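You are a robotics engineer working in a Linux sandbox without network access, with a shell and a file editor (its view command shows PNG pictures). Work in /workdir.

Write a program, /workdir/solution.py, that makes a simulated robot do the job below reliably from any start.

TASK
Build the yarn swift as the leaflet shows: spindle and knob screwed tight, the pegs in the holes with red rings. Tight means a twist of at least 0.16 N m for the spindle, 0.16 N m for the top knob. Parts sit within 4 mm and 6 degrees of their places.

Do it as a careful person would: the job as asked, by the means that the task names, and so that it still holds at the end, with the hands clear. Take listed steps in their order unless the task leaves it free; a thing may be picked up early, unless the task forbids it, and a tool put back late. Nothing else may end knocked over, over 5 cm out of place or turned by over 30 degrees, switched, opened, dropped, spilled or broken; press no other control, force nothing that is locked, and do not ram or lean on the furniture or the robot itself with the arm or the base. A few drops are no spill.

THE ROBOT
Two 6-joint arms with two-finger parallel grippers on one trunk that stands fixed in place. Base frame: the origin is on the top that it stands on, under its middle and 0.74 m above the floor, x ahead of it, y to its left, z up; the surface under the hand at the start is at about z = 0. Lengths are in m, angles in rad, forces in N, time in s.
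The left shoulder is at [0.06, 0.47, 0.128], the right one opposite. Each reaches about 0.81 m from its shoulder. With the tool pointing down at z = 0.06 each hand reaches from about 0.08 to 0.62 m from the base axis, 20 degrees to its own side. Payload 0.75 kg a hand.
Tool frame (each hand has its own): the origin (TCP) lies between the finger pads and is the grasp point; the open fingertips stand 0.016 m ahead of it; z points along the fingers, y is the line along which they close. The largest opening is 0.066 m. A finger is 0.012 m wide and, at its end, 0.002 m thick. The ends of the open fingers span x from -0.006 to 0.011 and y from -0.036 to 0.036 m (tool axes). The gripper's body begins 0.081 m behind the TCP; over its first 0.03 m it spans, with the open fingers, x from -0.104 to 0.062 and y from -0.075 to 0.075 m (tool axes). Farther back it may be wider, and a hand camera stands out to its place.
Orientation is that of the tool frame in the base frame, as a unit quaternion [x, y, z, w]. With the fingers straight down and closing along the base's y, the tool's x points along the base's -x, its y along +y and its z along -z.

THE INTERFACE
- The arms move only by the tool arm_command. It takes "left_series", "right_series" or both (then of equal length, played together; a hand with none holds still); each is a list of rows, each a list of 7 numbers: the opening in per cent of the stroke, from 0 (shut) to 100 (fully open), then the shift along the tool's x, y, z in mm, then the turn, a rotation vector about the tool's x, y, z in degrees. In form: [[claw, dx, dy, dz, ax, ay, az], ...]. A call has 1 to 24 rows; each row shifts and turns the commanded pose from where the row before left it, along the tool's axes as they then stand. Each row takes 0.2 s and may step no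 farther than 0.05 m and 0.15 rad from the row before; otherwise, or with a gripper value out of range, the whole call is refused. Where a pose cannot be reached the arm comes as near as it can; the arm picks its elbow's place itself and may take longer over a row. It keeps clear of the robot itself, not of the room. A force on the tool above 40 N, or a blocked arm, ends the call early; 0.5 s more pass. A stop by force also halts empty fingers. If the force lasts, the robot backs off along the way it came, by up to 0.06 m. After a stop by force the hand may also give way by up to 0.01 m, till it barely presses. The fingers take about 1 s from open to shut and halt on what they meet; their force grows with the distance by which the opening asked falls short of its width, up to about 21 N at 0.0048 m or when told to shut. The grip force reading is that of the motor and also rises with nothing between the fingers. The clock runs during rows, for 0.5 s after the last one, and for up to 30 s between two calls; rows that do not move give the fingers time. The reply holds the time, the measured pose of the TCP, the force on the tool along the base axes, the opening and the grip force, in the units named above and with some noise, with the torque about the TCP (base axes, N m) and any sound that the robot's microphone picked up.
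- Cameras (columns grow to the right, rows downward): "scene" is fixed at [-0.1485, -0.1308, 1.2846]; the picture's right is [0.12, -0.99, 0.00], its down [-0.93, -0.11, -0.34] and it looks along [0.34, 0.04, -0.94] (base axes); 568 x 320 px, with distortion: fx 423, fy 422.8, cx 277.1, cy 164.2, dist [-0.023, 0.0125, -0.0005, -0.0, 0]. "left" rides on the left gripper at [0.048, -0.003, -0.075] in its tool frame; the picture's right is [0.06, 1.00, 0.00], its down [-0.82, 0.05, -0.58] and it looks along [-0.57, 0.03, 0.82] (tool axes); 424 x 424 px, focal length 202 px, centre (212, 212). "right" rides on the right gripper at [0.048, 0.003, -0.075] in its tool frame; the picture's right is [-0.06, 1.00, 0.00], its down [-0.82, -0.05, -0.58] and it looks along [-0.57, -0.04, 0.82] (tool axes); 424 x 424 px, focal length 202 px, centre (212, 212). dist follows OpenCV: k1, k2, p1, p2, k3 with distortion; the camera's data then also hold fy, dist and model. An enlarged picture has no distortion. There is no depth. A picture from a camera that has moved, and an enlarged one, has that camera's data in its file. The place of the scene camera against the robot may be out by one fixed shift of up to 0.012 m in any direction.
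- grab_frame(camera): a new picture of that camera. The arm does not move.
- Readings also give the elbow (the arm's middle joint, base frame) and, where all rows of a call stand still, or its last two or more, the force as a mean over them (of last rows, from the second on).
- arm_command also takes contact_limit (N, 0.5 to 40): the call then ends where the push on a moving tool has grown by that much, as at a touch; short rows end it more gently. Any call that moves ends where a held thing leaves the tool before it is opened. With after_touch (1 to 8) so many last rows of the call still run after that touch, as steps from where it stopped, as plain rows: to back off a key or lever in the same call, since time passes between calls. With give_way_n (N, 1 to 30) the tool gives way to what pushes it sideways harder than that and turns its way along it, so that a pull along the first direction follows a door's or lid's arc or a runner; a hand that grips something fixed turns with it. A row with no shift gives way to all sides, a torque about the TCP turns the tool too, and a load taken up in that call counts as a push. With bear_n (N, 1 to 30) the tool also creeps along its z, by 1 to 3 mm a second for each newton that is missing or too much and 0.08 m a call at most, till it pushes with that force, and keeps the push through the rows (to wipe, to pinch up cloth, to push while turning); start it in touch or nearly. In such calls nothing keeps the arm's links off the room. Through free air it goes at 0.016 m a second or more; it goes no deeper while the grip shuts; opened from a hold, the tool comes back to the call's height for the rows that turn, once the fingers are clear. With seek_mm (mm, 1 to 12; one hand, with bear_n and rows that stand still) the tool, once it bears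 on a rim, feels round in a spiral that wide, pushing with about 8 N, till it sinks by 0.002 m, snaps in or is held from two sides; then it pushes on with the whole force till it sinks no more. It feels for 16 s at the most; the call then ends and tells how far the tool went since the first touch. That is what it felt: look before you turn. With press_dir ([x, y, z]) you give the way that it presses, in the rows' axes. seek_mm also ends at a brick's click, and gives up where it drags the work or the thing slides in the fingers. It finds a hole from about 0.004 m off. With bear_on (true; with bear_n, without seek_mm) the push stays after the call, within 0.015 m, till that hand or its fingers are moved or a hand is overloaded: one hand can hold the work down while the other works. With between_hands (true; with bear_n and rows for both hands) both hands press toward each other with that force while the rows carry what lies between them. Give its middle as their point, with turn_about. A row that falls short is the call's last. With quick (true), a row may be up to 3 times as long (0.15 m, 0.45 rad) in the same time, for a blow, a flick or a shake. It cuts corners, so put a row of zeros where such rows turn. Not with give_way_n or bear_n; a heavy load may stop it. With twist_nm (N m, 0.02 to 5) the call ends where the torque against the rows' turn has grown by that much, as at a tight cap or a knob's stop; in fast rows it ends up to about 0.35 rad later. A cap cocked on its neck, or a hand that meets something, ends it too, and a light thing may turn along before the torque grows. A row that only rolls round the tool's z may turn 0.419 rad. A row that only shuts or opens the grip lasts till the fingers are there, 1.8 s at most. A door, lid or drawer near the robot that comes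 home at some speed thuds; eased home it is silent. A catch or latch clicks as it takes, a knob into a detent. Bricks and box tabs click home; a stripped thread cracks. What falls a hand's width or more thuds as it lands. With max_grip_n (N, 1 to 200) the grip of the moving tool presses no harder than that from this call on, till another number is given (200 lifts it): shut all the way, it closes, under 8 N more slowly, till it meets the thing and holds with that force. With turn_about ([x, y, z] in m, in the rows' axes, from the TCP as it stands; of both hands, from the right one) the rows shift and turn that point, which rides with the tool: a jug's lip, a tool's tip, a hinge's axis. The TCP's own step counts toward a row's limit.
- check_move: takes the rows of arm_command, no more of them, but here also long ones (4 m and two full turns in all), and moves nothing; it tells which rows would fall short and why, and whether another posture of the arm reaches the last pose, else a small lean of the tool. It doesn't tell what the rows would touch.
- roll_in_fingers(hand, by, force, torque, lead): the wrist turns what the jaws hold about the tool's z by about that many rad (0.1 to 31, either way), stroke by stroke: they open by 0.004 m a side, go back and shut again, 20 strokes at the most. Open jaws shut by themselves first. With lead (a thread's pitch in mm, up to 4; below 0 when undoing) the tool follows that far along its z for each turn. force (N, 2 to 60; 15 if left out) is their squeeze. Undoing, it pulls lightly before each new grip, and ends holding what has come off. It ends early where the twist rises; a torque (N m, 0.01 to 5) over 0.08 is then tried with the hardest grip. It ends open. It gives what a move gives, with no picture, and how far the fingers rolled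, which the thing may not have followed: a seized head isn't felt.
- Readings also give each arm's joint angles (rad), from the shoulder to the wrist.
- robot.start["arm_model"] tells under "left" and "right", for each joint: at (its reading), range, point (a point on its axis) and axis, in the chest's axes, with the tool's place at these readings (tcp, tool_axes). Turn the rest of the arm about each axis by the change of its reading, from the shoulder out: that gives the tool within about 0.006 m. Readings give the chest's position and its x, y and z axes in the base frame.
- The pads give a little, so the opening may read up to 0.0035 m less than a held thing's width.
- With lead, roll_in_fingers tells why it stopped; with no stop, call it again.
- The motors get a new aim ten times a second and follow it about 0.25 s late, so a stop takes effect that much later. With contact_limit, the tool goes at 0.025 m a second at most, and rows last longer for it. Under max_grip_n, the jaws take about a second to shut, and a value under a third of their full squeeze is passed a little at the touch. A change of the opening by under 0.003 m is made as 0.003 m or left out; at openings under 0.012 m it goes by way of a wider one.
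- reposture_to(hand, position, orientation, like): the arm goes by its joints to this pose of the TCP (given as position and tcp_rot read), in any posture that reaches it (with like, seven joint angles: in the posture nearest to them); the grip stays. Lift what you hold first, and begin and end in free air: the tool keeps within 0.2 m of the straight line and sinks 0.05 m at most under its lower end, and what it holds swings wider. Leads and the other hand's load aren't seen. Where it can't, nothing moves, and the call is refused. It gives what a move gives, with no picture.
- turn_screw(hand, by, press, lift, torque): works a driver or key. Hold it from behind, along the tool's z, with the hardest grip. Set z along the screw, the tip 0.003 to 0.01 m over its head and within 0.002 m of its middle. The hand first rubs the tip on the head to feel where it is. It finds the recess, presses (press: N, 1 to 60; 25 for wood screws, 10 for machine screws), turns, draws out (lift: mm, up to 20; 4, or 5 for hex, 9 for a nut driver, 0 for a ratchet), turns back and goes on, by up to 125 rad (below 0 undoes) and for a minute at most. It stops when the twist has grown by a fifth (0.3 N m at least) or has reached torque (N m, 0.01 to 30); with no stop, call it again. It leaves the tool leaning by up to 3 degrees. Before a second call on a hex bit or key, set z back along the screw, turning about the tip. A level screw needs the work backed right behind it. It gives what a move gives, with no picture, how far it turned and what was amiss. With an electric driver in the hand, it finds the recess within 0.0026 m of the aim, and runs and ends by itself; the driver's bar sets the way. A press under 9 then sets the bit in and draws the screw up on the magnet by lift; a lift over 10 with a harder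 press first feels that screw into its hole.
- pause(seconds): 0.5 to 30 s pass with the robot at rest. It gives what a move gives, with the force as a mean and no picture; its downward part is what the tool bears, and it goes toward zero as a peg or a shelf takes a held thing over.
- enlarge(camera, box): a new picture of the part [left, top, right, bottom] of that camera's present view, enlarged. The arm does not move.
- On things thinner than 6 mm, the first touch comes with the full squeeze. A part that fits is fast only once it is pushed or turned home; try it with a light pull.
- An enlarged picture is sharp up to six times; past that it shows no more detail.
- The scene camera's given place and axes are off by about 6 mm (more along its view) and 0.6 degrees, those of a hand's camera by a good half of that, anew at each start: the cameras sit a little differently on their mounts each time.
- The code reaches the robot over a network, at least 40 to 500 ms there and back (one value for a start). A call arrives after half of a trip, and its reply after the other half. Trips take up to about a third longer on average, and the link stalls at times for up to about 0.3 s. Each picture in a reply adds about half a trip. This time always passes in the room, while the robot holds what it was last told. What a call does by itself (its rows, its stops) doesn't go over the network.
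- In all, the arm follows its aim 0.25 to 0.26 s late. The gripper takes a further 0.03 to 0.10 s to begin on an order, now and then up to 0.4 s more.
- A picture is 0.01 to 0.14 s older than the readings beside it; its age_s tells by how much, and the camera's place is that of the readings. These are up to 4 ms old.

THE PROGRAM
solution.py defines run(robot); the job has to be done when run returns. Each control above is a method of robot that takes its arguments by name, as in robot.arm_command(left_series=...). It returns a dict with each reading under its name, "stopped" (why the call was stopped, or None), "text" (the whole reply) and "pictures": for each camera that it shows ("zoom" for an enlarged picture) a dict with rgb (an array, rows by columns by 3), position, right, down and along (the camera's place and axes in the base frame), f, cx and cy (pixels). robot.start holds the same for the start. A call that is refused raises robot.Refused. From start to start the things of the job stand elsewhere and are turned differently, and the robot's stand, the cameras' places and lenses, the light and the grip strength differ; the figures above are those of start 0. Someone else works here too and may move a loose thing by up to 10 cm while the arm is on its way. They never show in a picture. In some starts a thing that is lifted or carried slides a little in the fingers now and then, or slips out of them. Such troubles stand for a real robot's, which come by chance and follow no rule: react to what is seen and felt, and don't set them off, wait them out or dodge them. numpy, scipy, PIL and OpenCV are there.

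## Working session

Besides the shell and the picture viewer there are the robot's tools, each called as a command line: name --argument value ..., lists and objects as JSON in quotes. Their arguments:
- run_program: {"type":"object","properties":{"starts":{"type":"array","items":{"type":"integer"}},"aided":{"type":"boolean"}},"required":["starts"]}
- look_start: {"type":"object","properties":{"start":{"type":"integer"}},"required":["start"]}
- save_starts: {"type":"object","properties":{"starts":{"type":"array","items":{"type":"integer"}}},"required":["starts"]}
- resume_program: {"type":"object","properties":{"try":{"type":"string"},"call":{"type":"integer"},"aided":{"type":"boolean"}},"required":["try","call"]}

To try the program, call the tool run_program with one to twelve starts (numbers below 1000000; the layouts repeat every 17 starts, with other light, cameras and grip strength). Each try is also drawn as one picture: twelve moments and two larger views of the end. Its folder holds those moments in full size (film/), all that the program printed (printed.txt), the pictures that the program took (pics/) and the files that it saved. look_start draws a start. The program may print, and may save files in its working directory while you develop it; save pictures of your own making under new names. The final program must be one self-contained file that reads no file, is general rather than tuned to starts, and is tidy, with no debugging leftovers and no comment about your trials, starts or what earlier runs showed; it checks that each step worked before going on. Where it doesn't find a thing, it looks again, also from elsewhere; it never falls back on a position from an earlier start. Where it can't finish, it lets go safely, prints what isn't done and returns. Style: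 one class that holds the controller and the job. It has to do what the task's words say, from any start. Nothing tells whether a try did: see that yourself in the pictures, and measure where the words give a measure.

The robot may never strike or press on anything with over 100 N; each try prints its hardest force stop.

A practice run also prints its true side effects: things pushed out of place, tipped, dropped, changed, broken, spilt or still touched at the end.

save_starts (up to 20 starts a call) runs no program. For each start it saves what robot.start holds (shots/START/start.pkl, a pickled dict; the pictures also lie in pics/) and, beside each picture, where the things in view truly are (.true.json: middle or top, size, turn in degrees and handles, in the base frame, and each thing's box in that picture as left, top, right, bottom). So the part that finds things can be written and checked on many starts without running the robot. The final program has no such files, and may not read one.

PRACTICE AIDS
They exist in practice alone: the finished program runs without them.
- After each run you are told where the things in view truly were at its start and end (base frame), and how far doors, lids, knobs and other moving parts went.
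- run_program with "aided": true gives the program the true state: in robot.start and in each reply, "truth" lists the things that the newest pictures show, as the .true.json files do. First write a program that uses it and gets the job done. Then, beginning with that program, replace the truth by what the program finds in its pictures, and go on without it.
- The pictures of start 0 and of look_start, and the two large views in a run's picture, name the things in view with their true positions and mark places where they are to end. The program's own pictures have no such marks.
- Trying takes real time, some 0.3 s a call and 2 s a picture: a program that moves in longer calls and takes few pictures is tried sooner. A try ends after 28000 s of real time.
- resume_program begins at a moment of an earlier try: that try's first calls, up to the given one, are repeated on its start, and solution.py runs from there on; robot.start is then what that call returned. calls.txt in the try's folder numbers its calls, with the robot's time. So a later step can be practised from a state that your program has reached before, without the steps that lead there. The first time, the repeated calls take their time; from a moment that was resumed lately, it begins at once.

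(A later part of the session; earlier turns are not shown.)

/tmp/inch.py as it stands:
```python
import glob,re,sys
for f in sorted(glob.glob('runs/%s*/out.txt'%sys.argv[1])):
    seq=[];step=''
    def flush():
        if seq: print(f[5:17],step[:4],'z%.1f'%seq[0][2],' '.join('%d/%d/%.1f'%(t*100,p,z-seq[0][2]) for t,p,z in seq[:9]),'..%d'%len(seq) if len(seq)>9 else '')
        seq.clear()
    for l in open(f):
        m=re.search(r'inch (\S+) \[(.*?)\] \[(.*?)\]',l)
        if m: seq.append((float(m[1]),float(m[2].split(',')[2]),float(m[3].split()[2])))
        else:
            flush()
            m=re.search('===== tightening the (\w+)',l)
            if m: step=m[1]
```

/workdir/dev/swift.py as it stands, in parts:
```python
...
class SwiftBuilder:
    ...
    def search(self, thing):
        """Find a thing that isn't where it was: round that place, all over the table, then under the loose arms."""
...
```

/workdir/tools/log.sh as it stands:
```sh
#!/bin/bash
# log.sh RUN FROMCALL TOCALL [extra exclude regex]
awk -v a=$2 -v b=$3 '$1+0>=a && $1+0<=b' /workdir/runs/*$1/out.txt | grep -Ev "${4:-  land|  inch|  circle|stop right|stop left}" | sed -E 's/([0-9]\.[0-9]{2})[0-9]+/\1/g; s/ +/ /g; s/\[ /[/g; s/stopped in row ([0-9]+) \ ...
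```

run_program --starts '[137,139,140,141,145,146,147,148,149,150,151,152]'

```text
start 137: the program ran to its end; ended at 1885 s after 805 calls; force stops 0; side effects: none; picture: runs/042_start137/film.png
truly, at the start (base frame, m): swift foot middle [0.269, -0.144, 0.017], turned -108.0 degrees; thick washer middle [0.099, -0.085, 0.004], turned 175.0 degrees; pale arm middle [0.426, -0.11, 0.021], turned -93.0 degrees; dark arm middle [0.487, -0.342, 0.016], turned 91.0 degrees; yarn peg middle [0.297, 0.117, 0.061], turned 99.0 degrees; yarn peg middle [0.313, 0.018, 0.061], turned 99.0 degrees; yarn peg middle [0.258, -0.303, 0.061], turned 114.0 degrees; yarn peg middle [0.298, -0.395, 0.061], turned 114.0 degrees; spindle middle [0.406, 0.176, 0.015], turned 12.0 degrees; top knob middle [0.369, -0.433, 0.012], turned 13.0 degrees; spindle rack middle [0.305, 0.067, 0.012], turned -81.0 degrees; peg holder middle [0.278, -0.349, 0.012], turned -66.0 degrees; arm rest middle [0.457, -0.111, 0.006], turned -93.0 degrees; leaflet middle [0.632, -0.158, 0.133], turned -92.0 degrees; eye white middle [0.298, 0.429, 0.006], turned -90.0 degrees; lid frame middle [0.413, 0.455, 0.015], turned -90.0 degrees
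truly, at the end (base frame, m): swift foot middle [0.273, -0.168, 0.017], turned -161.0 degrees; thick washer middle [0.274, -0.168, 0.06], turned -141.0 degrees; pale arm middle [0.273, -0.168, 0.073], turned 111.0 degrees; dark arm middle [0.273, -0.168, 0.073], turned 22.0 degrees; yarn peg middle [0.134, -0.223, 0.119], turned 133.0 degrees; yarn peg middle [0.413, -0.113, 0.119], turned 56.0 degrees; yarn peg middle [0.219, -0.028, 0.119], turned 155.0 degrees; yarn peg middle [0.328, -0.308, 0.119], turned 110.0 degrees; top knob middle [0.273, -0.168, 0.095], turned -154.0 degrees; iris middle [0.298, 0.53, 0.006], turned 90.0 degrees; eye white middle [0.298, 0.429, 0.006], turned -90.0 degrees; lid frame middle [0.413, 0.455, 0.015], turned -90.0 degrees; frame rest middle [0.413, 0.455, 0.005], turned -90.0 degrees; peg holder middle [0.276, -0.35, 0.012], turned -66.0 degrees; oval plate middle [0.346, 0.73, 0.026], turned -90.0 degrees; thumb nut middle [0.503, 0.56, 0.006], turned 90.0 degrees
While setting a peg in the dark arm: the swift is no longer where it was

start 139: the program ran to its end; ended at 1461 s after 738 calls; force stops 0; side effects: none; picture: runs/042_start139/film.png
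truly, at the start (base frame, m): swift foot middle [0.199, -0.082, 0.017], turned -98.0 degrees; thick washer middle [0.413, 0.193, 0.004], turned 162.0 degrees; pale arm middle [0.322, -0.142, 0.021], turned -92.0 degrees; dark arm middle [0.386, -0.145, 0.021], turned -92.0 degrees; yarn peg middle [0.121, 0.148, 0.061], turned 111.0 degrees; yarn peg middle [0.157, 0.055, 0.061], turned 111.0 degrees; yarn peg middle [0.228, -0.22, 0.061], turned 93.0 degrees; yarn peg middle [0.232, -0.32, 0.061], turned 93.0 degrees; spindle middle [0.136, 0.278, 0.015], turned 35.0 degrees; top knob middle [0.141, -0.213, 0.012], turned -96.0 degrees; arm rest middle [0.354, -0.144, 0.006], turned -92.0 degrees; peg holder middle [0.23, -0.27, 0.012], turned -87.0 degrees; leaflet middle [0.546, -0.073, 0.133], turned -92.0 degrees; spindle rack middle [0.139, 0.101, 0.012], turned -69.0 degrees
truly, at the end (base frame, m): swift foot middle [0.211, -0.099, 0.017], turned -98.0 degrees; thick washer middle [0.212, -0.1, 0.06], turned 96.0 degrees; pale arm middle [0.212, -0.099, 0.073], turned -39.0 degrees; dark arm middle [0.211, -0.1, 0.073], turned -129.0 degrees; yarn peg middle [0.117, -0.216, 0.119], turned 138.0 degrees; yarn peg middle [0.306, 0.017, 0.119], turned 175.0 degrees; yarn peg middle [0.095, -0.005, 0.119], turned -155.0 degrees; yarn peg middle [0.328, -0.194, 0.119], turned 101.0 degrees; spindle middle [0.211, -0.099, 0.059], turned -54.0 degrees; top knob middle [0.211, -0.099, 0.095], turned -3.0 degrees; lid frame middle [0.313, 0.555, 0.015], turned -90.0 degrees; frame rest middle [0.313, 0.555, 0.005], turned -90.0 degrees; eye white middle [0.198, 0.529, 0.006], turned -90.0 degrees; iris middle [0.198, 0.63, 0.006], turned 90.0 degrees; peg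 holder middle [0.228, -0.271, 0.012], turned -87.0 degrees

start 140: the program ran to its end; ended at 2420 s after 1176 calls; force stops 0; side effects: none; picture: runs/042_start140/film.png
truly, at the start (base frame, m): swift foot middle [0.196, -0.141, 0.017], turned 34.0 degrees; thick washer middle [0.399, 0.0, 0.004], turned -165.0 degrees; pale arm middle [0.335, -0.15, 0.021], turned -90.0 degrees; dark arm middle [0.399, -0.15, 0.021], turned -90.0 degrees; yarn peg middle [0.141, 0.115, 0.061], turned 95.0 degrees; yarn peg middle [0.15, 0.016, 0.061], turned 95.0 degrees; yarn peg middle [0.243, -0.313, 0.061], turned 100.0 degrees; yarn peg middle [0.261, -0.411, 0.061], turned 100.0 degrees; spindle middle [0.317, 0.138, 0.015], turned -80.0 degrees; top knob middle [0.143, -0.305, 0.012], turned -96.0 degrees; peg holder middle [0.252, -0.362, 0.012], turned -80.0 degrees; leaflet middle [0.536, -0.162, 0.133], turned -92.0 degrees; arm rest middle [0.367, -0.15, 0.006], turned -90.0 degrees; spindle rack middle [0.146, 0.066, 0.012], turned -85.0 degrees
truly, at the end (base frame, m): swift foot middle [0.204, -0.152, 0.017], turned -36.0 degrees; pale arm middle [0.204, -0.152, 0.073], turned -178.0 degrees; dark arm middle [0.205, -0.152, 0.073], turned -88.0 degrees; yarn peg middle [0.2, -0.002, 0.119], turned 126.0 degrees; yarn peg middle [0.209, -0.302, 0.119], turned 148.0 degrees; yarn peg middle [0.055, -0.157, 0.119], turned -153.0 degrees; yarn peg middle [0.355, -0.147, 0.119], turned 127.0 degrees; top knob middle [0.204, -0.152, 0.095], turned 52.0 degrees; lid frame middle [0.313, 0.455, 0.015], turned -90.0 degrees; iris middle [0.198, 0.53, 0.006], turned 90.0 degrees; frame rest middle [0.313, 0.455, 0.005], turned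 -90.0 degrees; eye white middle [0.198, 0.429, 0.006], turned -90.0 degrees; thumb nut middle [0.403, 0.56, 0.006], turned 90.0 degrees; peg holder middle [0.252, -0.367, 0.012], turned -80.0 degrees; oval plate middle [0.246, 0.73, 0.026], turned -90.0 degrees; leaflet middle [0.545, 0.73, 0.133], turned -90.0 degrees
While putting on the dark arm: the dark arm slipped out of the left hand
While putting on the dark arm: the dark arm slipped out of the left hand
While putting on the knob: the knob is no longer where it was

start 141: the program ran to its end; ended at 1901 s after 829 calls; force stops 0; side effects: none; picture: runs/042_start141/film.png
truly, at the start (base frame, m): swift foot middle [0.27, -0.147, 0.017], turned -121.0 degrees; thick washer middle [0.247, 0.202, 0.004], turned -102.0 degrees; pale arm middle [0.449, -0.144, 0.021], turned -91.0 degrees; dark arm middle [0.513, -0.145, 0.021], turned -91.0 degrees; yarn peg middle [0.318, 0.115, 0.061], turned 104.0 degrees; yarn peg middle [0.342, 0.018, 0.061], turned 104.0 degrees; yarn peg middle [0.302, -0.34, 0.061], turned 80.0 degrees; yarn peg middle [0.285, -0.438, 0.061], turned 80.0 degrees; spindle middle [0.442, 0.183, 0.015], turned -88.0 degrees; top knob middle [0.18, -0.525, 0.012], turned 132.0 degrees; spindle rack middle [0.33, 0.067, 0.012], turned -76.0 degrees; peg holder middle [0.294, -0.389, 0.012], turned -100.0 degrees; arm rest middle [0.481, -0.144, 0.006], turned -91.0 degrees; leaflet middle [0.645, -0.15, 0.133], turned -90.0 degrees; lid frame middle [0.413, 0.455, 0.015], turned -90.0 degrees
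truly, at the end (base frame, m): swift foot middle [0.264, -0.175, 0.017], turned -118.0 degrees; thick washer middle [0.264, -0.176, 0.06], turned 28.0 degrees; pale arm middle [0.265, -0.175, 0.073], turned -137.0 degrees; dark arm middle [0.265, -0.176, 0.073], turned -47.0 degrees; yarn peg middle [0.162, -0.067, 0.119], turned 32.0 degrees; yarn peg middle [0.368, -0.284, 0.119], turned 56.0 degrees; yarn peg middle [0.155, -0.278, 0.119], turned 108.0 degrees; yarn peg middle [0.374, -0.073, 0.119], turned 131.0 degrees; spindle middle [0.264, -0.175, 0.059], turned -52.0 degrees; top knob middle [0.264, -0.175, 0.095], turned 16.0 degrees; iris middle [0.298, 0.53, 0.006], turned 90.0 degrees; eye white middle [0.298, 0.429, 0.006], turned -90.0 degrees; peg holder middle [0.292, -0.39, 0.012], turned -100.0 degrees; lid frame middle [0.413, 0.455, 0.015], turned -90.0 degrees; frame rest middle [0.413, 0.455, 0.005], turned -90.0 degrees; oval plate middle [0.346, 0.73, 0.026], turned -90.0 degrees
While putting on the washer: the washer is no longer where it was

start 145: the program ran to its end; ended at 1686 s after 820 calls; force stops 0; side effects: none; picture: runs/042_start145/film.png
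truly, at the start (base frame, m): swift foot middle [0.169, -0.121, 0.017], turned -70.0 degrees; thick washer middle [0.11, 0.23, 0.004], turned -90.0 degrees; pale arm middle [0.307, -0.168, 0.021], turned -91.0 degrees; dark arm middle [0.371, -0.169, 0.021], turned -91.0 degrees; yarn peg middle [0.203, 0.209, 0.061], turned 94.0 degrees; yarn peg middle [0.21, 0.109, 0.061], turned 94.0 degrees; yarn peg middle [0.148, -0.297, 0.061], turned 109.0 degrees; yarn peg middle [0.181, -0.391, 0.061], turned 109.0 degrees; spindle middle [0.253, 0.219, 0.015], turned 81.0 degrees; top knob middle [0.294, -0.416, 0.012], turned 128.0 degrees; leaflet middle [0.544, -0.207, 0.133], turned -88.0 degrees; arm rest middle [0.339, -0.169, 0.006], turned -91.0 degrees; spindle rack middle [0.206, 0.159, 0.012], turned -86.0 degrees; peg holder middle [0.165, -0.344, 0.012], turned -71.0 degrees
truly, at the end (base frame, m): swift foot middle [0.172, -0.154, 0.017], turned -87.0 degrees; thick washer middle [0.172, -0.154, 0.06], turned -103.0 degrees; pale arm middle [0.171, -0.154, 0.073], turned 109.0 degrees; dark arm middle [0.172, -0.154, 0.073], turned -161.0 degrees; yarn peg middle [0.122, -0.012, 0.119], turned 3.0 degrees; yarn peg middle [0.03, -0.203, 0.119], turned 134.0 degrees; yarn peg middle [0.22, -0.296, 0.119], turned 136.0 degrees; yarn peg middle [0.313, -0.104, 0.119], turned 99.0 degrees; spindle middle [0.172, -0.154, 0.059], turned -143.0 degrees; top knob middle [0.172, -0.154, 0.095], turned -34.0 degrees; lid frame middle [0.313, 0.505, 0.015], turned -90.0 degrees; frame rest middle [0.313, 0.505, 0.005], turned -90.0 degrees; iris middle [0.198, 0.58, 0.006], turned 90.0 degrees; eye white middle [0.198, 0.479, 0.006], turned -90.0 degrees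; thumb nut middle [0.403, 0.55, 0.006], turned 90.0 degrees; thumb nut middle [0.403, 0.61, 0.006], turned 90.0 degrees
While putting on the spindle: the thread of the spindle does not catch

start 146: the program ran to its end; ended at 2133 s after 879 calls; force stops 0; side effects: none; picture: runs/042_start146/film.png
truly, at the start (base frame, m): swift foot middle [0.162, -0.055, 0.017], turned -73.0 degrees; thick washer middle [0.373, 0.206, 0.004], turned 163.0 degrees; pale arm middle [0.339, -0.043, 0.021], turned -91.0 degrees; dark arm middle [0.403, -0.044, 0.021], turned -91.0 degrees; yarn peg middle [0.251, 0.214, 0.061], turned 96.0 degrees; yarn peg middle [0.263, 0.115, 0.061], turned 96.0 degrees; yarn peg middle [0.231, -0.236, 0.061], turned 86.0 degrees; yarn peg middle [0.223, -0.336, 0.061], turned 86.0 degrees; spindle middle [0.195, 0.235, 0.015], turned 137.0 degrees; top knob middle [0.084, -0.265, 0.012], turned -113.0 degrees; spindle rack middle [0.257, 0.164, 0.012], turned -84.0 degrees; arm rest middle [0.371, -0.044, 0.006], turned -91.0 degrees; leaflet middle [0.541, -0.053, 0.133], turned -89.0 degrees; peg holder middle [0.227, -0.286, 0.012], turned -94.0 degrees; eye white middle [0.198, 0.529, 0.006], turned -90.0 degrees; lid frame middle [0.313, 0.555, 0.015], turned -90.0 degrees
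truly, at the end (base frame, m): swift foot middle [0.194, -0.064, 0.017], turned -73.0 degrees; thick washer middle [0.194, -0.065, 0.06], turned 77.0 degrees; pale arm middle [0.194, -0.065, 0.073], turned 126.0 degrees; dark arm middle [0.194, -0.065, 0.073], turned 35.0 degrees; yarn peg middle [0.106, 0.056, 0.119], turned -20.0 degrees; yarn peg middle [0.316, 0.022, 0.119], turned 94.0 degrees; yarn peg middle [0.072, -0.151, 0.119], turned -170.0 degrees; yarn peg middle [0.283, -0.186, 0.119], turned 93.0 degrees; spindle middle [0.194, -0.064, 0.059], turned -169.0 degrees; top knob middle [0.194, -0.064, 0.095], turned -79.0 degrees; lid frame middle [0.313, 0.555, 0.015], turned -90.0 degrees; frame rest middle [0.313, 0.555, 0.005], turned -90.0 degrees; eye white middle [0.198, 0.529, 0.006], turned -90.0 degrees; iris middle [0.198, 0.63, 0.006], turned 90.0 degrees; thumb nut middle [0.403, 0.6, 0.006], turned 90.0 degrees; thumb nut middle [0.403, 0.66, 0.006], turned 90.0 degrees

start 147: the program ran to its end; ended at 2381 s after 981 calls; force stops 0; side effects: none; picture: runs/042_start147/film.png
truly, at the start (base frame, m): swift foot middle [0.207, -0.074, 0.017], turned 88.0 degrees; thick washer middle [0.439, 0.219, 0.004], turned 41.0 degrees; pale arm middle [0.43, -0.111, 0.021], turned -89.0 degrees; dark arm middle [0.508, -0.092, 0.021], turned -90.0 degrees; yarn peg middle [0.21, 0.207, 0.061], turned 103.0 degrees; yarn peg middle [0.233, 0.109, 0.061], turned 103.0 degrees; yarn peg middle [0.336, -0.164, 0.061], turned 89.0 degrees; yarn peg middle [0.335, -0.264, 0.061], turned 89.0 degrees; spindle middle [0.19, 0.058, 0.015], turned 127.0 degrees; top knob middle [0.229, -0.219, 0.012], turned 134.0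 degrees; peg holder middle [0.335, -0.214, 0.012], turned -91.0 degrees; spindle rack middle [0.221, 0.158, 0.012], turned -77.0 degrees; arm rest middle [0.475, -0.068, 0.006], turned -90.0 degrees; leaflet middle [0.648, -0.062, 0.133], turned -91.0 degrees
truly, at the end (base frame, m): swift foot middle [0.222, -0.091, 0.017], turned 39.0 degrees; thick washer middle [0.223, -0.09, 0.06], turned -36.0 degrees; pale arm middle [0.222, -0.09, 0.073], turned -174.0 degrees; dark arm middle [0.222, -0.09, 0.073], turned -84.0 degrees; yarn peg middle [0.205, 0.059, 0.119], turned -124.0 degrees; yarn peg middle [0.239, -0.24, 0.119], turned 40.0 degrees; yarn peg middle [0.371, -0.074, 0.119], turned 108.0 degrees; yarn peg middle [0.074, -0.107, 0.119], turned -140.0 degrees; spindle middle [0.222, -0.091, 0.059], turned -110.0 degrees; top knob middle [0.222, -0.091, 0.095], turned 13.0 degrees; eye white middle [0.298, 0.529, 0.006], turned -90.0 degrees; iris middle [0.298, 0.63, 0.006], turned 90.0 degrees; lid frame middle [0.413, 0.555, 0.015], turned -90.0 degrees; frame rest middle [0.413, 0.555, 0.005], turned -90.0 degrees; thumb nut middle [0.503, 0.6, 0.006], turned 90.0 degrees; thumb nut middle [0.503, 0.66, 0.006], turned 90.0 degrees
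While setting a peg in the dark arm: the swift is no longer where it was
While setting a peg in the dark arm: the swift is no longer where it was

start 148: the program ran to its end; ended at 2238 s after 965 calls; force stops 0; side effects: none; picture: runs/042_start148/film.png
truly, at the start (base frame, m): swift foot middle [0.178, -0.056, 0.017], turned 95.0 degrees; thick washer middle [0.38, 0.304, 0.004], turned 21.0 degrees; pale arm middle [0.329, -0.011, 0.021], turned -92.0 degrees; dark arm middle [0.393, -0.013, 0.021], turned -92.0 degrees; yarn peg middle [0.205, 0.253, 0.061], turned 91.0 degrees; yarn peg middle [0.206, 0.153, 0.061], turned 91.0 degrees; yarn peg middle [0.163, -0.241, 0.061], turned 106.0 degrees; yarn peg middle [0.19, -0.337, 0.061], turned 106.0 degrees; spindle middle [0.112, 0.155, 0.015], turned 155.0 degrees; top knob middle [0.263, -0.274, 0.012], turned 36.0 degrees; arm rest middle [0.361, -0.012, 0.006], turned -92.0 degrees; spindle rack middle [0.205, 0.203, 0.012], turned -89.0 degrees; leaflet middle [0.549, -0.051, 0.133], turned -90.0 degrees; peg holder middle [0.177, -0.289, 0.012], turned -74.0 degrees
truly, at the end (base frame, m): swift foot middle [0.189, -0.035, 0.017], turned 102.0 degrees; thick washer middle [0.189, -0.035, 0.06], turned 127.0 degrees; pale arm middle [0.189, -0.035, 0.073], turned 62.0 degrees; dark arm middle [0.189, -0.035, 0.073], turned -28.0 degrees; yarn peg middle [0.259, 0.097, 0.119], turned 99.0 degrees; yarn peg middle [0.057, 0.035, 0.119], turned -17.0 degrees; yarn peg middle [0.321, -0.106, 0.119], turned 73.0 degrees; yarn peg middle [0.12, -0.168, 0.119], turned 52.0 degrees; spindle middle [0.189, -0.035, 0.059], turned -43.0 degrees; top knob middle [0.189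, -0.035, 0.095], turned -116.0 degrees; lid frame middle [0.313, 0.555, 0.015], turned -90.0 degrees; frame rest middle [0.313, 0.555, 0.005], turned -90.0 degrees; eye white middle [0.198, 0.529, 0.006], turned -90.0 degrees; iris middle [0.198, 0.63, 0.006], turned 90.0 degrees; thumb nut middle [0.403, 0.6, 0.006], turned 90.0 degrees; thumb nut middle [0.403, 0.66, 0.006], turned 90.0 degrees
While tightening the knob: the knob has left its place
While setting a peg in the dark arm: the peg and its hole can't be made out

start 149: the program ran to its end; ended at 1735 s after 809 calls; force stops 0; side effects: none; picture: runs/042_start149/film.png
truly, at the start (base frame, m): swift foot middle [0.292, -0.251, 0.017], turned -69.0 degrees; thick washer middle [0.182, 0.088, 0.004], turned 117.0 degrees; pale arm middle [0.431, -0.257, 0.021], turned -93.0 degrees; dark arm middle [0.495, -0.26, 0.021], turned -93.0 degrees; yarn peg middle [0.311, 0.041, 0.061], turned 77.0 degrees; yarn peg middle [0.289, -0.056, 0.061], turned 77.0 degrees; yarn peg middle [0.296, -0.415, 0.061], turned 77.0 degrees; yarn peg middle [0.274, -0.513, 0.061], turned 77.0 degrees; spindle middle [0.241, -0.052, 0.02], turned 177.0 degrees; top knob middle [0.189, -0.568, 0.012], turned -117.0 degrees; lid frame middle [0.413, 0.355, 0.015], turned -90.0 degrees; peg holder middle [0.285, -0.464, 0.012], turned -103.0 degrees; iris middle [0.298, 0.43, 0.006], turned 90.0 degrees; thumb nut middle [0.503, 0.46, 0.006], turned 90.0 degrees; frame rest middle [0.413, 0.355, 0.005], turned -90.0 degrees; thumb nut middle [0.503, 0.4, 0.006], turned 90.0 degrees
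truly, at the end (base frame, m): swift foot middle [0.289, -0.264, 0.017], turned -77.0 degrees; thick washer middle [0.289, -0.264, 0.06], turned -160.0 degrees; pale arm middle [0.289, -0.263, 0.073], turned -113.0 degrees; dark arm middle [0.289, -0.263, 0.073], turned 157.0 degrees; yarn peg middle [0.151, -0.205, 0.119], turned 115.0 degrees; yarn peg middle [0.348, -0.125, 0.119], turned 55.0 degrees; yarn peg middle [0.427, -0.322, 0.119], turned -57.0 degrees; yarn peg middle [0.23, -0.401, 0.119], turned 60.0 degrees; spindle middle [0.289, -0.264, 0.059], turned 102.0 degrees; top knob middle [0.289, -0.264, 0.095], turned 142.0 degrees; peg holder middle [0.282, -0.465, 0.012], turned -103.0 degrees; oval plate middle [0.346, 0.63, 0.026], turned -90.0 degrees; iris middle [0.298, 0.43, 0.006], turned 90.0 degrees; eye white middle [0.298, 0.329, 0.006], turned -90.0 degrees; lid frame middle [0.413, 0.355, 0.015], turned -90.0 degrees; frame rest middle [0.413, 0.355, 0.005], turned -90.0 degrees

start 150: the program ran to its end; ended at 1816 s after 833 calls; force stops 0; side effects: none; picture: runs/042_start150/film.png
truly, at the start (base frame, m): swift foot middle [0.196, -0.1, 0.017], turned -76.0 degrees; thick washer middle [0.474, 0.216, 0.004], turned 180.0 degrees; pale arm middle [0.369, -0.12, 0.021], turned -87.0 degrees; dark arm middle [0.47, -0.046, 0.015], turned -87.0 degrees; yarn peg middle [0.288, 0.16, 0.061], turned 90.0 degrees; yarn peg middle [0.288, 0.06, 0.061], turned 90.0 degrees; yarn peg middle [0.293, -0.276, 0.061], turned 90.0 degrees; yarn peg middle [0.292, -0.376, 0.061], turned 90.0 degrees; spindle middle [0.214, 0.082, 0.015], turned -153.0 degrees; top knob middle [0.082, -0.237, 0.012], turned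 -12.0 degrees; spindle rack middle [0.288, 0.11, 0.012], turned -90.0 degrees; peg holder middle [0.293, -0.326, 0.012], turned -90.0 degrees; arm rest middle [0.401, -0.118, 0.006], turned -87.0 degrees; leaflet middle [0.596, -0.104, 0.133], turned -89.0 degrees
truly, at the end (base frame, m): swift foot middle [0.198, -0.116, 0.017], turned -113.0 degrees; pale arm middle [0.198, -0.116, 0.073], turned -172.0 degrees; dark arm middle [0.198, -0.116, 0.073], turned -81.0 degrees; yarn peg middle [0.174, 0.032, 0.119], turned 7.0 degrees; yarn peg middle [0.222, -0.264, 0.119], turned 70.0 degrees; yarn peg middle [0.346, -0.095, 0.119], turned 125.0 degrees; yarn peg middle [0.049, -0.138, 0.119], turned 113.0 degrees; spindle middle [0.198, -0.116, 0.059], turned -93.0 degrees; top knob middle [0.198, -0.116, 0.095], turned 29.0 degrees; iris middle [0.248, 0.58, 0.006], turned 90.0 degrees; eye white middle [0.248, 0.479, 0.006], turned -90.0 degrees; lid frame middle [0.363, 0.505, 0.015], turned -90.0 degrees; frame rest middle [0.363, 0.505, 0.005], turned -90.0 degrees; thumb nut middle [0.453, 0.55, 0.006], turned 90.0 degrees; thumb nut middle [0.453, 0.61, 0.006], turned 90.0 degrees; peg holder middle [0.291, -0.327, 0.012], turned -91.0 degrees

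start 151: the program ran to its end; ended at 1534 s after 766 calls; force stops 0; side effects: none; picture: runs/042_start151/film.png
truly, at the start (base frame, m): swift foot middle [0.243, -0.271, 0.017], turned -157.0 degrees; thick washer middle [0.304, 0.178, 0.004], turned 71.0 degrees; pale arm middle [0.428, -0.31, 0.021], turned -98.0 degrees; dark arm middle [0.491, -0.318, 0.021], turned -98.0 degrees; yarn peg middle [0.237, 0.016, 0.061], turned 112.0 degrees; yarn peg middle [0.274, -0.077, 0.061], turned 112.0 degrees; yarn peg middle [0.316, -0.429, 0.061], turned 86.0 degrees; yarn peg middle [0.309, -0.528, 0.061], turned 86.0 degrees; spindle middle [0.415, 0.131, 0.015], turned 2.0 degrees; top knob middle [0.19, -0.589, 0.012], turned -79.0 degrees; peg holder middle [0.312, -0.479, 0.012], turned -94.0 degrees; lid frame middle [0.413, 0.355, 0.015], turned -90.0 degrees; iris middle [0.298, 0.43, 0.006], turned 90.0 degrees; thumb nut middle [0.503, 0.46, 0.006], turned 90.0 degrees; frame rest middle [0.413, 0.355, 0.005], turned -90.0 degrees; thumb nut middle [0.503, 0.4, 0.006], turned 90.0 degrees
truly, at the end (base frame, m): swift foot middle [0.241, -0.299, 0.017], turned 116.0 degrees; thick washer middle [0.241, -0.298, 0.06], turned 97.0 degrees; pale arm middle [0.241, -0.299, 0.073], turned 73.0 degrees; dark arm middle [0.241, -0.299, 0.073], turned 162.0 degrees; yarn peg middle [0.098, -0.253, 0.119], turned -179.0 degrees; yarn peg middle [0.384, -0.345, 0.119], turned -163.0 degrees; yarn peg middle [0.286, -0.155, 0.119], turned 92.0 degrees; yarn peg middle [0.196, -0.442, 0.119], turned 106.0 degrees; spindle middle [0.241, -0.299, 0.059], turned -155.0 degrees; top knob middle [0.241, -0.299, 0.095], turned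 140.0 degrees; peg holder middle [0.309, -0.479, 0.012], turned -94.0 degrees; oval plate middle [0.346, 0.63, 0.026], turned -90.0 degrees; iris middle [0.298, 0.43, 0.006], turned 90.0 degrees; eye white middle [0.298, 0.329, 0.006], turned -90.0 degrees; lid frame middle [0.413, 0.355, 0.015], turned -90.0 degrees; frame rest middle [0.413, 0.355, 0.005], turned -90.0 degrees
While putting on the pale arm: the pale arm does not go into its place

start 152: the program ran to its end; ended at 1846 s after 868 calls; force stops 0; side effects: none; picture: runs/042_start152/film.png
truly, at the start (base frame, m): swift foot middle [0.23, -0.111, 0.017], turned -1.0 degrees; thick washer middle [0.378, 0.288, 0.004], turned 28.0 degrees; pale arm middle [0.375, -0.098, 0.021], turned -94.0 degrees; dark arm middle [0.429, -0.048, 0.021], turned -95.0 degrees; yarn peg middle [0.289, 0.116, 0.061], turned 83.0 degrees; yarn peg middle [0.276, 0.017, 0.061], turned 83.0 degrees; yarn peg middle [0.235, -0.251, 0.061], turned 101.0 degrees; yarn peg middle [0.254, -0.349, 0.061], turned 101.0 degrees; spindle middle [0.181, 0.137, 0.015], turned 11.0 degrees; top knob middle [0.258, -0.431, 0.012], turned 75.0 degrees; spindle rack middle [0.283, 0.067, 0.012], turned -97.0 degrees; arm rest middle [0.407, -0.1, 0.006], turned -94.0 degrees; peg holder middle [0.244, -0.3, 0.012], turned -79.0 degrees; leaflet middle [0.589, -0.107, 0.133], turned -92.0 degrees
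truly, at the end (base frame, m): swift foot middle [0.244, -0.137, 0.017], turned -31.0 degrees; thick washer middle [0.244, -0.138, 0.06], turned -45.0 degrees; pale arm middle [0.244, -0.137, 0.073], turned 125.0 degrees; dark arm middle [0.244, -0.137, 0.073], turned -145.0 degrees; yarn peg middle [0.159, -0.013, 0.119], turned 22.0 degrees; yarn peg middle [0.12, -0.222, 0.119], turned -157.0 degrees; yarn peg middle [0.367, -0.052, 0.119], turned -119.0 degrees; yarn peg middle [0.329, -0.26, 0.119], turned 157.0 degrees; top knob middle [0.244, -0.137, 0.095], turned -145.0 degrees; iris middle [0.248, 0.58, 0.006], turned 90.0 degrees; eye white middle [0.248, 0.479, 0.006], turned -90.0 degrees; lid frame middle [0.363, 0.505, 0.015], turned -90.0 degrees; frame rest middle [0.363, 0.505, 0.005], turned -90.0 degrees; thumb nut middle [0.453, 0.55, 0.006], turned 90.0 degrees; thumb nut middle [0.453, 0.61, 0.006], turned 90.0 degrees; peg holder middle [0.242, -0.3, 0.012], turned -78.0 degrees
While putting on the washer: the left fingers missed the washer
While putting on the dark arm: the dark arm slipped out of the right hand
```

```bash
cd /workdir && for f in runs/042_*/out.txt; do echo "$f $(grep ' twist ' $f | awk '{printf "%s(%s) ", $4,$5}') | $(tail -1 $f | cut -c1-60) | drags $(grep -c 'drag foot' $f) exc $(grep -c EXC $f)"; done; python3 /tmp/inch.py 042 2>/dev/null | cut -c1-150
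```

```text
runs/042_start137/out.txt 0.27(0.07) 0.263(0.07)  | 805 1885 ===== done real 3783 cpu 191 | drags 0 exc 0
runs/042_start139/out.txt 0.265(0.055) 0.253(0.06)  | 738 1461 ===== done real 3078 cpu 148 | drags 0 exc 0
runs/042_start140/out.txt 0.0(0.07) 0.26(0.07) 0.263(0.07)  | 1176 2420 ===== done real 4528 cpu 278 | drags 0 exc 0
runs/042_start141/out.txt 0.252(0.075) 0.253(0.07)  | 829 1901 ===== done real 3765 cpu 181 | drags 0 exc 0
runs/042_start145/out.txt 0.277(0.08) 0.257(0.08)  | 820 1686 ===== done real 3381 cpu 153 | drags 0 exc 0
runs/042_start146/out.txt 0.257(0.08) 0.27(0.07)  | 879 2133 ===== done real 3813 cpu 183 | drags 2 exc 0
runs/042_start147/out.txt 0.277(0.06) 0.26(0.06)  | 981 2381 ===== done real 4611 cpu 212 | drags 0 exc 0
runs/042_start148/out.txt 0.267(0.08) 0.26(0.08)  | 965 2238 ===== done real 4250 cpu 218 | drags 2 exc 0
runs/042_start149/out.txt 0.267(0.06) 0.27(0.07)  | 809 1735 ===== done real 3399 cpu 183 | drags 0 exc 0
runs/042_start150/out.txt 0.26(0.06) 0.26(0.06)  | 833 1816 ===== done real 3633 cpu 197 | drags 0 exc 0
runs/042_start151/out.txt 0.267(0.07) 0.253(0.07)  | 766 1534 ===== done real 3224 cpu 167 | drags 0 exc 0
runs/042_start152/out.txt 0.26(0.09) 0.257(0.08)  | 868 1846 ===== done real 3785 cpu 202 | drags 0 exc 0
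042_start137 spin z56.7 10/5/0.0 10/5/0.0 14/4/0.0 14/6/0.0 17/2/0.0 19/8/0.0 23/10/-0.1 24/7/-0.0 26/7/-0.0 ..10
042_start137 knob z105.2 -15/7/0.0 13/5/-0.1 17/4/-0.1 19/6/-0.1 18/6/-0.1 22/5/-0.2 26/7/-0.3 26/7/-0.3 27/8/-0.4 
042_start139 spin z58.1 -12/0/0.0 10/6/-0.1 18/3/-0.1 26/4/-0.1 24/7/-0.3 26/6/-0.3 26/7/-0.3 28/8/-0.3 
042_start139 knob z106.4 -16/1/0.0 17/8/-0.1 19/2/0.0 21/7/-0.1 25/7/-0.1 25/6/-0.1 26/9/-0.1 
042_start140 spin z56.0 -28/-1/0.0 -2/-3/0.1 
042_start140 spin z55.6 -28/5/0.0 26/2/0.0 25/7/0.0 27/5/-0.0 
042_start140 knob z102.5 -7/4/0.0 16/1/0.0 20/3/-0.0 14/6/0.0 22/8/-0.1 22/5/-0.1 27/8/-0.1 30/9/-0.1 
042_start141 spin z56.5 -26/7/0.0 18/7/0.0 20/4/0.0 14/2/0.0 21/6/0.1 22/8/-0.1 26/7/-0.2 26/7/-0.2 
042_start141 knob z104.4 -12/2/0.0 15/7/-0.0 18/5/-0.0 20/4/-0.0 18/5/-0.1 23/8/-0.4 21/7/-0.8 22/8/-0.9 27/8/-1.0 ..11
042_start145 spin z55.5 -15/-4/0.0 2/-2/-0.0 27/9/-0.1 24/7/-0.2 32/6/-0.2 
042_start145 knob z103.9 -18/3/0.0 10/3/0.0 19/4/0.0 20/6/0.0 23/6/-0.1 23/6/-0.1 20/5/-0.1 26/8/-0.1 31/7/-0.1 
042_start146 spin z56.6 -13/-5/0.0 10/5/-0.1 17/10/-0.1 22/3/-0.2 22/6/-0.2 25/4/-0.2 26/7/-0.2 24/9/-0.2 27/8/-0.3 
042_start146 knob z103.3 -5/0/0.0 20/6/-0.1 19/1/-0.0 25/6/0.0 20/9/-0.4 21/3/-0.5 16/11/-0.8 20/5/-1.1 21/10/-1.3 ..14
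042_start147 spin z56.2 -30/10/0.0 20/1/-0.1 24/7/-0.1 25/4/-0.1 34/2/-0.1 
042_start147 knob z103.8 -22/7/0.0 8/4/0.0 16/3/0.0 17/5/-0.1 18/5/-0.1 27/8/-0.1 23/6/-0.2 23/9/-0.3 21/3/-0.3 ..22
042_start148 spin z56.9 -16/-4/0.0 12/3/-0.2 16/5/-0.4 22/6/-0.4 19/4/-0.4 23/7/-0.4 30/7/-0.4 27/7/-0.4 
042_start148 knob z103.7 -24/10/0.0 18/4/0.1 20/5/0.0 22/6/-0.0 23/7/-0.0 25/4/-0.1 26/8/-0.2 27/7/-0.3 
042_start149 spin z57.6 -25/0/0.0 21/2/-0.0 24/9/-0.1 28/6/-0.2 28/2/-0.1 
042_start149 knob z103.8 -3/13/0.0 13/5/0.1 17/2/0.1 22/5/-0.0 21/8/-0.0 23/8/0.0 22/8/0.0 22/6/0.0 28/7/-0.0 ..10
042_start150 spin z56.8 -9/-5/0.0 17/6/-0.2 16/6/-0.2 20/3/-0.2 22/7/-0.4 25/2/-0.4 25/9/-0.4 28/7/-0.4 
042_start150 knob z102.2 1/12/0.0 11/4/0.0 14/2/0.0 16/7/-0.0 18/7/-0.0 18/5/-0.0 14/7/-0.2 20/5/-0.3 16/11/-0.5 ..18
042_start151 spin z59.5 -23/4/0.0 18/2/0.0 17/5/-0.0 20/3/-0.0 17/4/-0.0 25/7/-0.1 23/7/-0.1 26/5/-0.1 31/8/-0.3 
042_start151 knob z104.5 -22/3/0.0 17/7/-0.1 12/5/-0.1 16/5/-0.1 20/5/-0.1 22/7/-0.2 18/6/-0.2 23/7/-0.3 23/8/-0.5 ..14
042_start152 spin z57.0 -28/5/0.0 17/6/-0.1 14/5/-0.1 18/4/-0.1 23/7/-0.1 24/6/-0.2 25/6/-0.2 28/6/-0.2 
042_start152 knob z104.9 -28/7/0.0 11/5/0.0 14/4/0.0 13/5/0.0 18/9/-0.1 26/3/-0.1 25/6/-0.1 26/10/-0.2 
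```

```bash
cd /workdir && python3 tools/final.py /tmp/final_042.py && cp -r src /tmp/src_042 && grep "TROUBLE" runs/042_*/out.txt | cut -c1-140
```

```text
2273 lines; over 120: 0 longest 120
unused arg plank eye
runs/042_start137/out.txt:662 1504 TROUBLE the swift is no longer where it was
runs/042_start140/out.txt:603 1209 TROUBLE the dark arm slipped out of the left hand
runs/042_start140/out.txt:632 1267 TROUBLE the dark arm slipped out of the left hand
runs/042_start140/out.txt:719 1482 TROUBLE the knob is no longer where it was
runs/042_start141/out.txt:233 513 TROUBLE the washer is no longer where it was
runs/042_start145/out.txt:143 289 TROUBLE the thread of the spindle does not catch
runs/042_start147/out.txt:806 1908 TROUBLE the swift is no longer where it was
runs/042_start147/out.txt:881 2081 TROUBLE the swift is no longer where it was
runs/042_start148/out.txt:537 1192 TROUBLE the knob has left its place
runs/042_start148/out.txt:873 1974 TROUBLE the peg and its hole can't be made out
runs/042_start151/out.txt:312 633 TROUBLE the pale arm does not go into its place
runs/042_start152/out.txt:230 457 TROUBLE the left fingers missed the washer
runs/042_start152/out.txt:375 774 TROUBLE the dark arm slipped out of the right hand
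```

```bash
cd /workdir && tools/log.sh 042_start137 640 690 "land" | cut -c1-150; echo; tools/log.sh 042_start147 785 900 "land" | cut -c1-150
```

```text
641 1468 reached [-0.56 -2.9 -0.32]
642 1469 gap peg 19.5
644 1472 in hand peg 0.76 [0.09 -0.14 -0.39 -2.42 -1.22 0.02]
648 1474 in hand peg 0.74 [0.18 -0.07 -0.58 -2.27 -1.26 0.02]
648 1474 sight 0.77 [-0.16 0.35 -1.36] [1.22 -1.53 0.01]
653 1486 peg 0.72 0.76 [1.68 -3.76 -8.03] [-0.13 3.86 18.37]
655 1493 peg 0.73 0.71 [2.72 -6.91 -8.67] [0.63 2.51 17.8 ]
657 1500 peg 0.75 0.59 [3.16 -8.5 -8.84] [0.96 -0.1 16.5 ]
662 1504 in hand peg 0.74 [0.6 -0.02 -0.46 -1.59 -6.65 -0.1 ]
662 1504 sight 0.22 [2.83 2.71 -5.25] [-0.6 1.9 -2.65]
662 1504 TROUBLE the swift is no longer where it was
662 1504 ===== setting a peg in the dark arm real 3123 cpu 159
688 1602 swift 0.59 [2.02 -0.72 1.81 -3.2 ]

785 1869 gap peg 19.4
787 1871 in hand peg 0.81 [-0.44 0.14 1.25 1.11 -0.73 0. ]
791 1875 in hand peg 0.83 [-0.21 0.15 0.79 1.11 -0.81 0. ]
791 1875 sight 0.77 [0.45 -1.17 6.78] [1.78 0.26 -0.12]
797 1888 peg 0.71 0.83 [0.77 -0.37 -3.04] [0.02 -0.43 14.72]
799 1896 peg 0.77 0.82 [6.48 0.1 -5.34] [0.16 0.02 14.8 ]
801 1903 peg 0.78 0.82 [11.86 1.13 -3.55] [-0.05 0.34 12.92]
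806 1908 in hand peg 0.82 [-0.04 0.16 0.79 1.17 -2.53 0.02]
806 1908 sight 0.2 [0.52 0.53 -4.43] [-1.98 -0.37 -2.25]
806 1908 TROUBLE the swift is no longer where it was
806 1908 ===== setting a peg in the dark arm real 3709 cpu 159
817 1931 swift 0.57 [0.05 -0.49 0.77 -3.8 ]
823 1947 in hand peg 0.81 [-0.04 0.14 0.81 1. -2.5 0.02]
823 1947 sight 0.65 [1.58 -0.33 5.09] [0.26 0.06 -0.72]
827 1956 peg 0.73 0.81 [0.04 0.08 -5.7 ] [1.69 0.57 16.15]
829 1963 peg 0.7 0.8 [-2.01 -0.2 -6.11] [7.36 2.48 17.73]
831 1971 peg 0.68 0.81 [-6.67 -0.96 -6.64] [4.96 3.53 16.47]
836 1977 in hand peg 0.8 [-0.04 0.15 0.83 0.96 -2.51 0.02]
836 1977 sight 0.8 [-5.19 -1.78 5.78] [2.06 -0.42 2.22]
841 1988 peg 0.7 0.81 [-0.18 0.14 -8.53] [2.22 -0.07 16.56]
843 1996 peg 0.69 0.8 [-0.38 0.04 -6.66] [5.27 -0.13 18.98]
845 2004 peg 0.67 0.8 [0.28 -0.06 -6.44] [4.35 2.27 16.23]
850 2009 in hand peg 0.79 [-0.07 0.15 0.9 0.94 -2.52 0.02]
850 2009 sight 0.78 [-4.75 -1.43 5.55] [2.11 -0.46 2.04]
856 2023 peg 0.69 0.79 [-0.27 -0.06 -5.88] [0.41 0.46 16.35]
858 2030 peg 0.7 0.79 [0.09 -0.15 -5.87] [0.71 1.26 15.89]
860 2038 peg 0.71 0.81 [-0.23 0.02 -6.75] [-0.16 0.8 15.33]
865 2044 in hand peg 0.8 [-0.03 0.15 0.83 0.88 -2.52 0.02]
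865 2044 sight 0.78 [-4.73 -1.23 4.26] [2.06 -0.48 2.06]
872 2059 peg 0.69 0.8 [-0.11 -0.32 -4.98] [0.87 -0.89 15.77]
874 2067 peg 0.71 0.8 [1.43 -0.14 -5.92] [2.27 1.97 16.38]
876 2075 peg 0.69 0.8 [-2.53 -0.42 -7.07] [2.22 1.8 16.54]
881 2081 in hand peg 0.79 [-0.09 0.14 0.93 0.85 -2.56 0.02]
881 2081 sight 0.21 [-3.65 -1.07 2.74] [0.01 0.08 -2.5 ]
881 2081 TROUBLE the swift is no longer where it was
881 2081 ===== setting a peg in the dark arm real 4102 cpu 190
```

```bash
cd /workdir && tools/log.sh 042_start148 515 560 "land" | cut -c1-150; echo; tools/log.sh 042_start148 855 885 "land" | cut -c1-150; echo;  tools/log.sh 042_start151 285 345 "land" | cut -c1-150; echo; tools/log.sh 042_start145 120 175 "land" | cut -c1-150; echo; tools/log.sh 042_start152 215 245 "land" | cut -c1-150
```

```text
515 1147 reached [0.12 0.5 -0.86]
516 1148 gap knob 28.9
517 1152 stroke None -0.82 0.05 [189.84 -70.66 105.89] [-0.7, -1.4, 6.4] 28.5
518 1155 stroke None 0.99 0.05 [188.1 -70.18 105.33] [0.1, 1.9, 0.8] 28.5
519 1159 stroke None 2.61 0.08 [188.75 -69.04 104.98] [-0.3, 1.8, -0.7] 28.5
519 1159 height 2.01
523 1164 regrip 0.7 [-0.6 -4.78 -0.53]
526 1169 reached [0.93 1.46 0.31]
527 1170 gap knob 28.5
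528 1172 home [4.04 9.63 0. ] [2.6 7.44 5.49] [-5.8, -11.8, 4.0]
530 1178 stroke None -0.84 0.09 [190.6 -75.53 102.7 ] [-1.0, -3.4, 7.0] 27.7
531 1182 stroke None 1.0 0.05 [186.54 -72.48 102.12] [-0.4, 1.9, -1.8] 27.7
532 1185 stroke None 2.61 0.08 [188.2 -70.39 101.65] [-0.7, -1.7, 2.1] 27.7
532 1185 height 0.97
537 1192 regrip 0.2 [2.63 7.71 -0.01]
537 1192 TROUBLE the knob has left its place
540 1196 ===== tightening the knob real 2394 cpu 118

856 1935 peg 0.78 0.72 [-6.66 -8.03 -6.89] [6.47 6.68 16.14]
858 1942 peg 0.77 0.72 [-7.33 -9.48 -8.3 ] [2.15 3.34 16.05]
860 1950 peg 0.75 0.73 [-9.01 -12.5 -7.33] [1.39 3.65 15.87]
865 1954 in hand peg 0.7 [-0.08 0.12 -1.27 0.1 -1.42 0. ]
865 1954 sight 0.3 [4.1 0.56 3.94] [1.02 1.73 3.91]
871 1967 peg 0.29 0.73 [-7.09 -13.13 -7.02] [6.43 12.61 17.39]
873 1974 peg 0.23 0.73 [-5.6 -11.96 -7.84] [0.68 0.7 16.33]
873 1974 TROUBLE the peg and its hole can't be made out
877 1980 ===== setting a peg in the dark arm real 3864 cpu 198

288 586 reached [0.57 -1.27 -0.79]
289 587 gap pale arm 29.7
291 589 in hand pale arm 0.8 [-0.74 0.39 0.57 0.02 -0.21 0.29]
295 593 in hand pale arm 0.73 [-0.34 0.36 3.55 0.11 -4.83 -0.03]
295 593 sight 0.76 [0.26 0.1 -0.11] [0.25 -0.26 0. ]
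302 604 lower 9.79 2.5 [1.18 1.98] [-1.6, 0.5, 9.1]
304 609 wiggle 0.8 8.00 [0.56 1.76] [-1.9, -0.6, 12.2]
306 614 wiggle 1.5 7.64 [0.74 1.8 ] [-2.3, 1.0, 12.9]
308 620 wiggle 3.0 6.71 [0.92 1.59] [-2.9, 0.3, 12.1]
310 626 wiggle 4.5 6.13 [0.35 0.97] [-3.0, -4.5, 17.5]
312 633 wiggle 6.0 5.71 [1.16 -0.11] [-8.9, -4.0, 17.9]
312 633 TROUBLE the pale arm does not go into its place
316 637 ===== putting on the pale arm real 1405 cpu 88
320 652 swift 0.69 [1.66 0.07 0.71 0. ]
327 663 detect dark arm 0.64 [489.7 -323.7 22.4 81.5 0.3]
327 663 cross (np.float64(2.70), np.float64(1.67))
333 685 in hand pale arm 0.71 [-1.92 0.25 4.43 0.07 5.77 -0.18]
333 685 sight 0.7 [-0.25 -3.1 -0.78] [0.11 -0.11 0.02]
342 699 lower -1.74 2.5 [0.8 -0.21] [-2.6, -2.8, 12.7]
345 702 ===== putting on the dark arm real 1525 cpu 102

124 242 in hand spindle 0.67 [-1.43 0. 0.05 -0.39 0.98 0. ]
124 242 sight 0.79 [-0.31 -0.43 -0.6 ] [0.1 0.36 0. ]
128 249 rim 9.14 [7.91 -5.92]
134 259 lower 8.93 7.84 [0.15 1.45] [1.0, -3.0, 14.2]
136 264 wiggle 0.8 8.55 [0.76 1.75] [0.1, -1.3, 13.4]
138 268 wiggle 1.5 7.21 [1.19 1.17] [-1.6, -3.3, 12.5]
139 273 stroke None -0.78 0.12 [174.21 -121.86 63.78] [0.5, 2.0, 6.5] 27.79
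140 277 stroke None 1.08 0.03 [171.46 -121.53 63.84] [-0.7, -0.6, 0.8] 27.79
141 280 stroke None 2.57 0.05 [172.64 -119.36 63.72] [0.5, -2.6, 5.4] 27.79
141 280 first stroke 0.12
143 289 TROUBLE the thread of the spindle does not catch
147 294 ===== putting on the spindle real 745 cpu 38
155 314 swift 0.58 [-1.58 -10.87 0.4 0. ]
162 331 in hand spindle 0.65 [-2.69 0.14 -1.94 -0.15 2.18 -0. ]
162 331 sight 0.81 [-0.1 0.19 -0.33] [0.12 0.21 0. ]
166 339 rim 9.62 [0.97 -8.76]
172 349 lower 7.12 8.32 [0.08 -0.23] [-0.8, -4.0, 16.6]
173 354 stroke None -0.27 0.09 [170.24 -133.65 61.03] [1.2, 3.6, 3.2] 28.09
174 358 stroke None 1.62 0.09 [167.73 -131.54 60.72] [-0.1, -1.9, 3.8] 28.09
175 360 stroke None 2.57 0.09 [169.43 -130.16 60.49] [2.1, -0.4, 2.5] 28.09
175 360 first stroke 1.25

217 428 swift 0.73 [-1.82 2.62 -0.01 0. ]
223 443 detect washer 0.7 [381.6 287.8 4.7 0.4 1. ]
223 443 way washer left left 1.6
226 450 last look washer 0.79 [0.29 -0.08 -0.27 -0.39 0.82 0.03]
228 454 reached [2.07 -0.2 0.01]
229 456 gap washer 0.0
230 457 TROUBLE the left fingers missed the washer
232 460 ===== putting on the washer real 1005 cpu 39
237 471 swift 0.71 [0.25 -0.28 -0.04 0. ]
244 488 detect washer 0.0 False
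244 488 search washer
```

```bash
cd /workdir && cat > /tmp/pegs.py <<'E'
import glob,re,sys,collections
rows=[]
for f in sorted(sum((glob.glob('runs/%s*/out.txt'%r) for r in sys.argv[1:]),[])):
    cur=None; inpeg=False; k=0; out=[]
    def flush():
        global cur
        if cur and cur['w']: rows.append(cur); out.append('%+d:%s'%(round(cur['z']),'Y' if cur['w'][-1][5]<3.01 else 'n')+str(len(cur['w'])))
        cur=None
    for l in open(f):
        if '=====' in l:
            flush(); inpeg='setting a peg' in l
            if inpeg: out.append('|')
        m=re.search(r' sight (\S+) \[(.*?)\] \[(.*?)\]',l)
        if m and inpeg: flush(); cur=dict(z=float(m[2].split()[2]),w=[],f=f)
        m=re.search(r'^\d+ \d+ peg \S+ \S+ \[(.*?)\] \[(.*?)\]',l)
        if m and cur: cur['w'].append([float(x) for x in (m[1]+' '+m[2]).split()])
    print(f[5:17],' '.join(out))
for name,sel in (('raised',lambda r:r['z']>3),('level',lambda r:-3<=r['z']<=3),('low',lambda r:r['z']<-3)):
    R=[r for r in rows if sel(r)]; print(name,len(R),'ok',sum(r['w'][-1][5]<3.01 for r in R),'first watch in',sum(r['w'][0][5]<12.5 for r in R))
E
python3 /tmp/pegs.py 036 038 042
```

```text
036_start102 | +1:Y3 | +0:Y2 | +0:Y3 | +5:n6 +4:n3 -5:n3 -2:Y3
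036_start106 | +1:Y2 | +0:Y2 | -1:n5 -2:n5 -2:n4 -2:n5 | -1:Y3 | +2:Y2
036_start107 | +0:Y2 | +1:Y2 | +0:Y4 | +7:n6 +9:n3 +2:Y2
036_start109 | +1:Y2 | +1:Y2 | -1:Y3 | +8:n3 +2:Y3 | | | | | | | | | | |
036_start110 | +0:Y2 | +1:Y2 | -2:Y2 | +0:Y3 | | | | | | | | |
036_start111 | +0:Y3 | +0:Y2 | -1:Y2 | +0:Y3
036_start112 | +1:Y2 | +2:Y2 | +1:Y3 | +0:Y2
036_start113 | +0:Y2 | +1:Y4 | +0:Y3 | +3:Y2
036_start115 | +0:Y2 | -1:Y3 | -1:Y3 | +2:Y3
036_start116 | +1:Y3 | +1:Y2 | -2:Y3 | +7:Y2 | | | | | | | | |
036_start117 | -1:Y3 | +2:Y2 | -1:n5 -1:Y3 | +4:Y4
036_start118 | +0:Y2 | +2:Y2 | -1:n4 -1:n5 | +1:n5 +1:Y2 | +0:Y3
038_start119 | +1:Y2 | -2:Y3 | +0:Y2 | -1:Y4
038_start120 | +0:Y2 | +1:Y3 | -1:Y2 | +0:Y2
038_start121 | +1:Y2 | +0:Y2 | +0:Y3 | +0:Y3
038_start122 
038_start124 | +1:Y3 | +0:Y2 | +0:Y2 | +1:Y2
038_start125 | +1:Y2 | +1:Y3 | +3:Y3 | +1:Y3
038_start126 | +0:Y3 | +0:Y2 | -1:Y2 | +2:Y2
038_start127 | +0:Y2 | +1:Y3 | -1:Y3 | +4:Y3
038_start129 | +1:Y3 | +2:n3 +2:Y2 | +1:Y3 | +1:Y3
038_start131 | +0:Y2 | +2:Y2 | +1:Y3 | +2:Y2
038_start133 | +1:Y2 | +0:Y3 | +0:Y3 | +3:Y3
038_start134 
042_start137 | +1:Y2 | +0:Y2 | -1:n3 | -3:Y2 | +6:n3 +4:Y3
042_start139 | +0:Y3 | +0:Y2 | -1:Y3 | -1:Y3
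042_start140 | +0:Y2 | +0:Y2 | +1:Y3 | +7:n3 +7:n3 +0:Y6
042_start141 | +1:Y2 | +0:Y2 | +0:Y3 | +6:n5 +8:n3 +1:Y2
042_start145 | +0:Y2 | +1:Y2 | -1:Y2 | +2:Y3
042_start146 | +1:Y2 | +2:Y2 | +0:Y4 | +0:Y2
042_start147 | +1:Y2 | +0:Y2 | -1:Y3 | +7:n3 | +5:n3 +6:n3 +6:n3 +4:n3 | +5:n3 +4:Y4
042_start148 | +1:Y4 | +2:Y2 | +1:Y2 | -1:n3 +5:n3 +4:n2 | +1:Y4
042_start149 | +1:Y2 | +0:Y2 | -1:Y2 | -1:Y2
042_start150 | +0:Y2 | +2:Y2 | +1:Y3 | +2:Y2
042_start151 | +0:Y2 | +1:Y2 | +0:Y2 | +4:Y2
042_start152 | +0:Y3 | +0:Y3 | -2:Y2 | +5:Y2
raised 25 ok 7 first watch in 3
level 139 ok 128 first watch in 79
low 2 ok 1 first watch in 1
```

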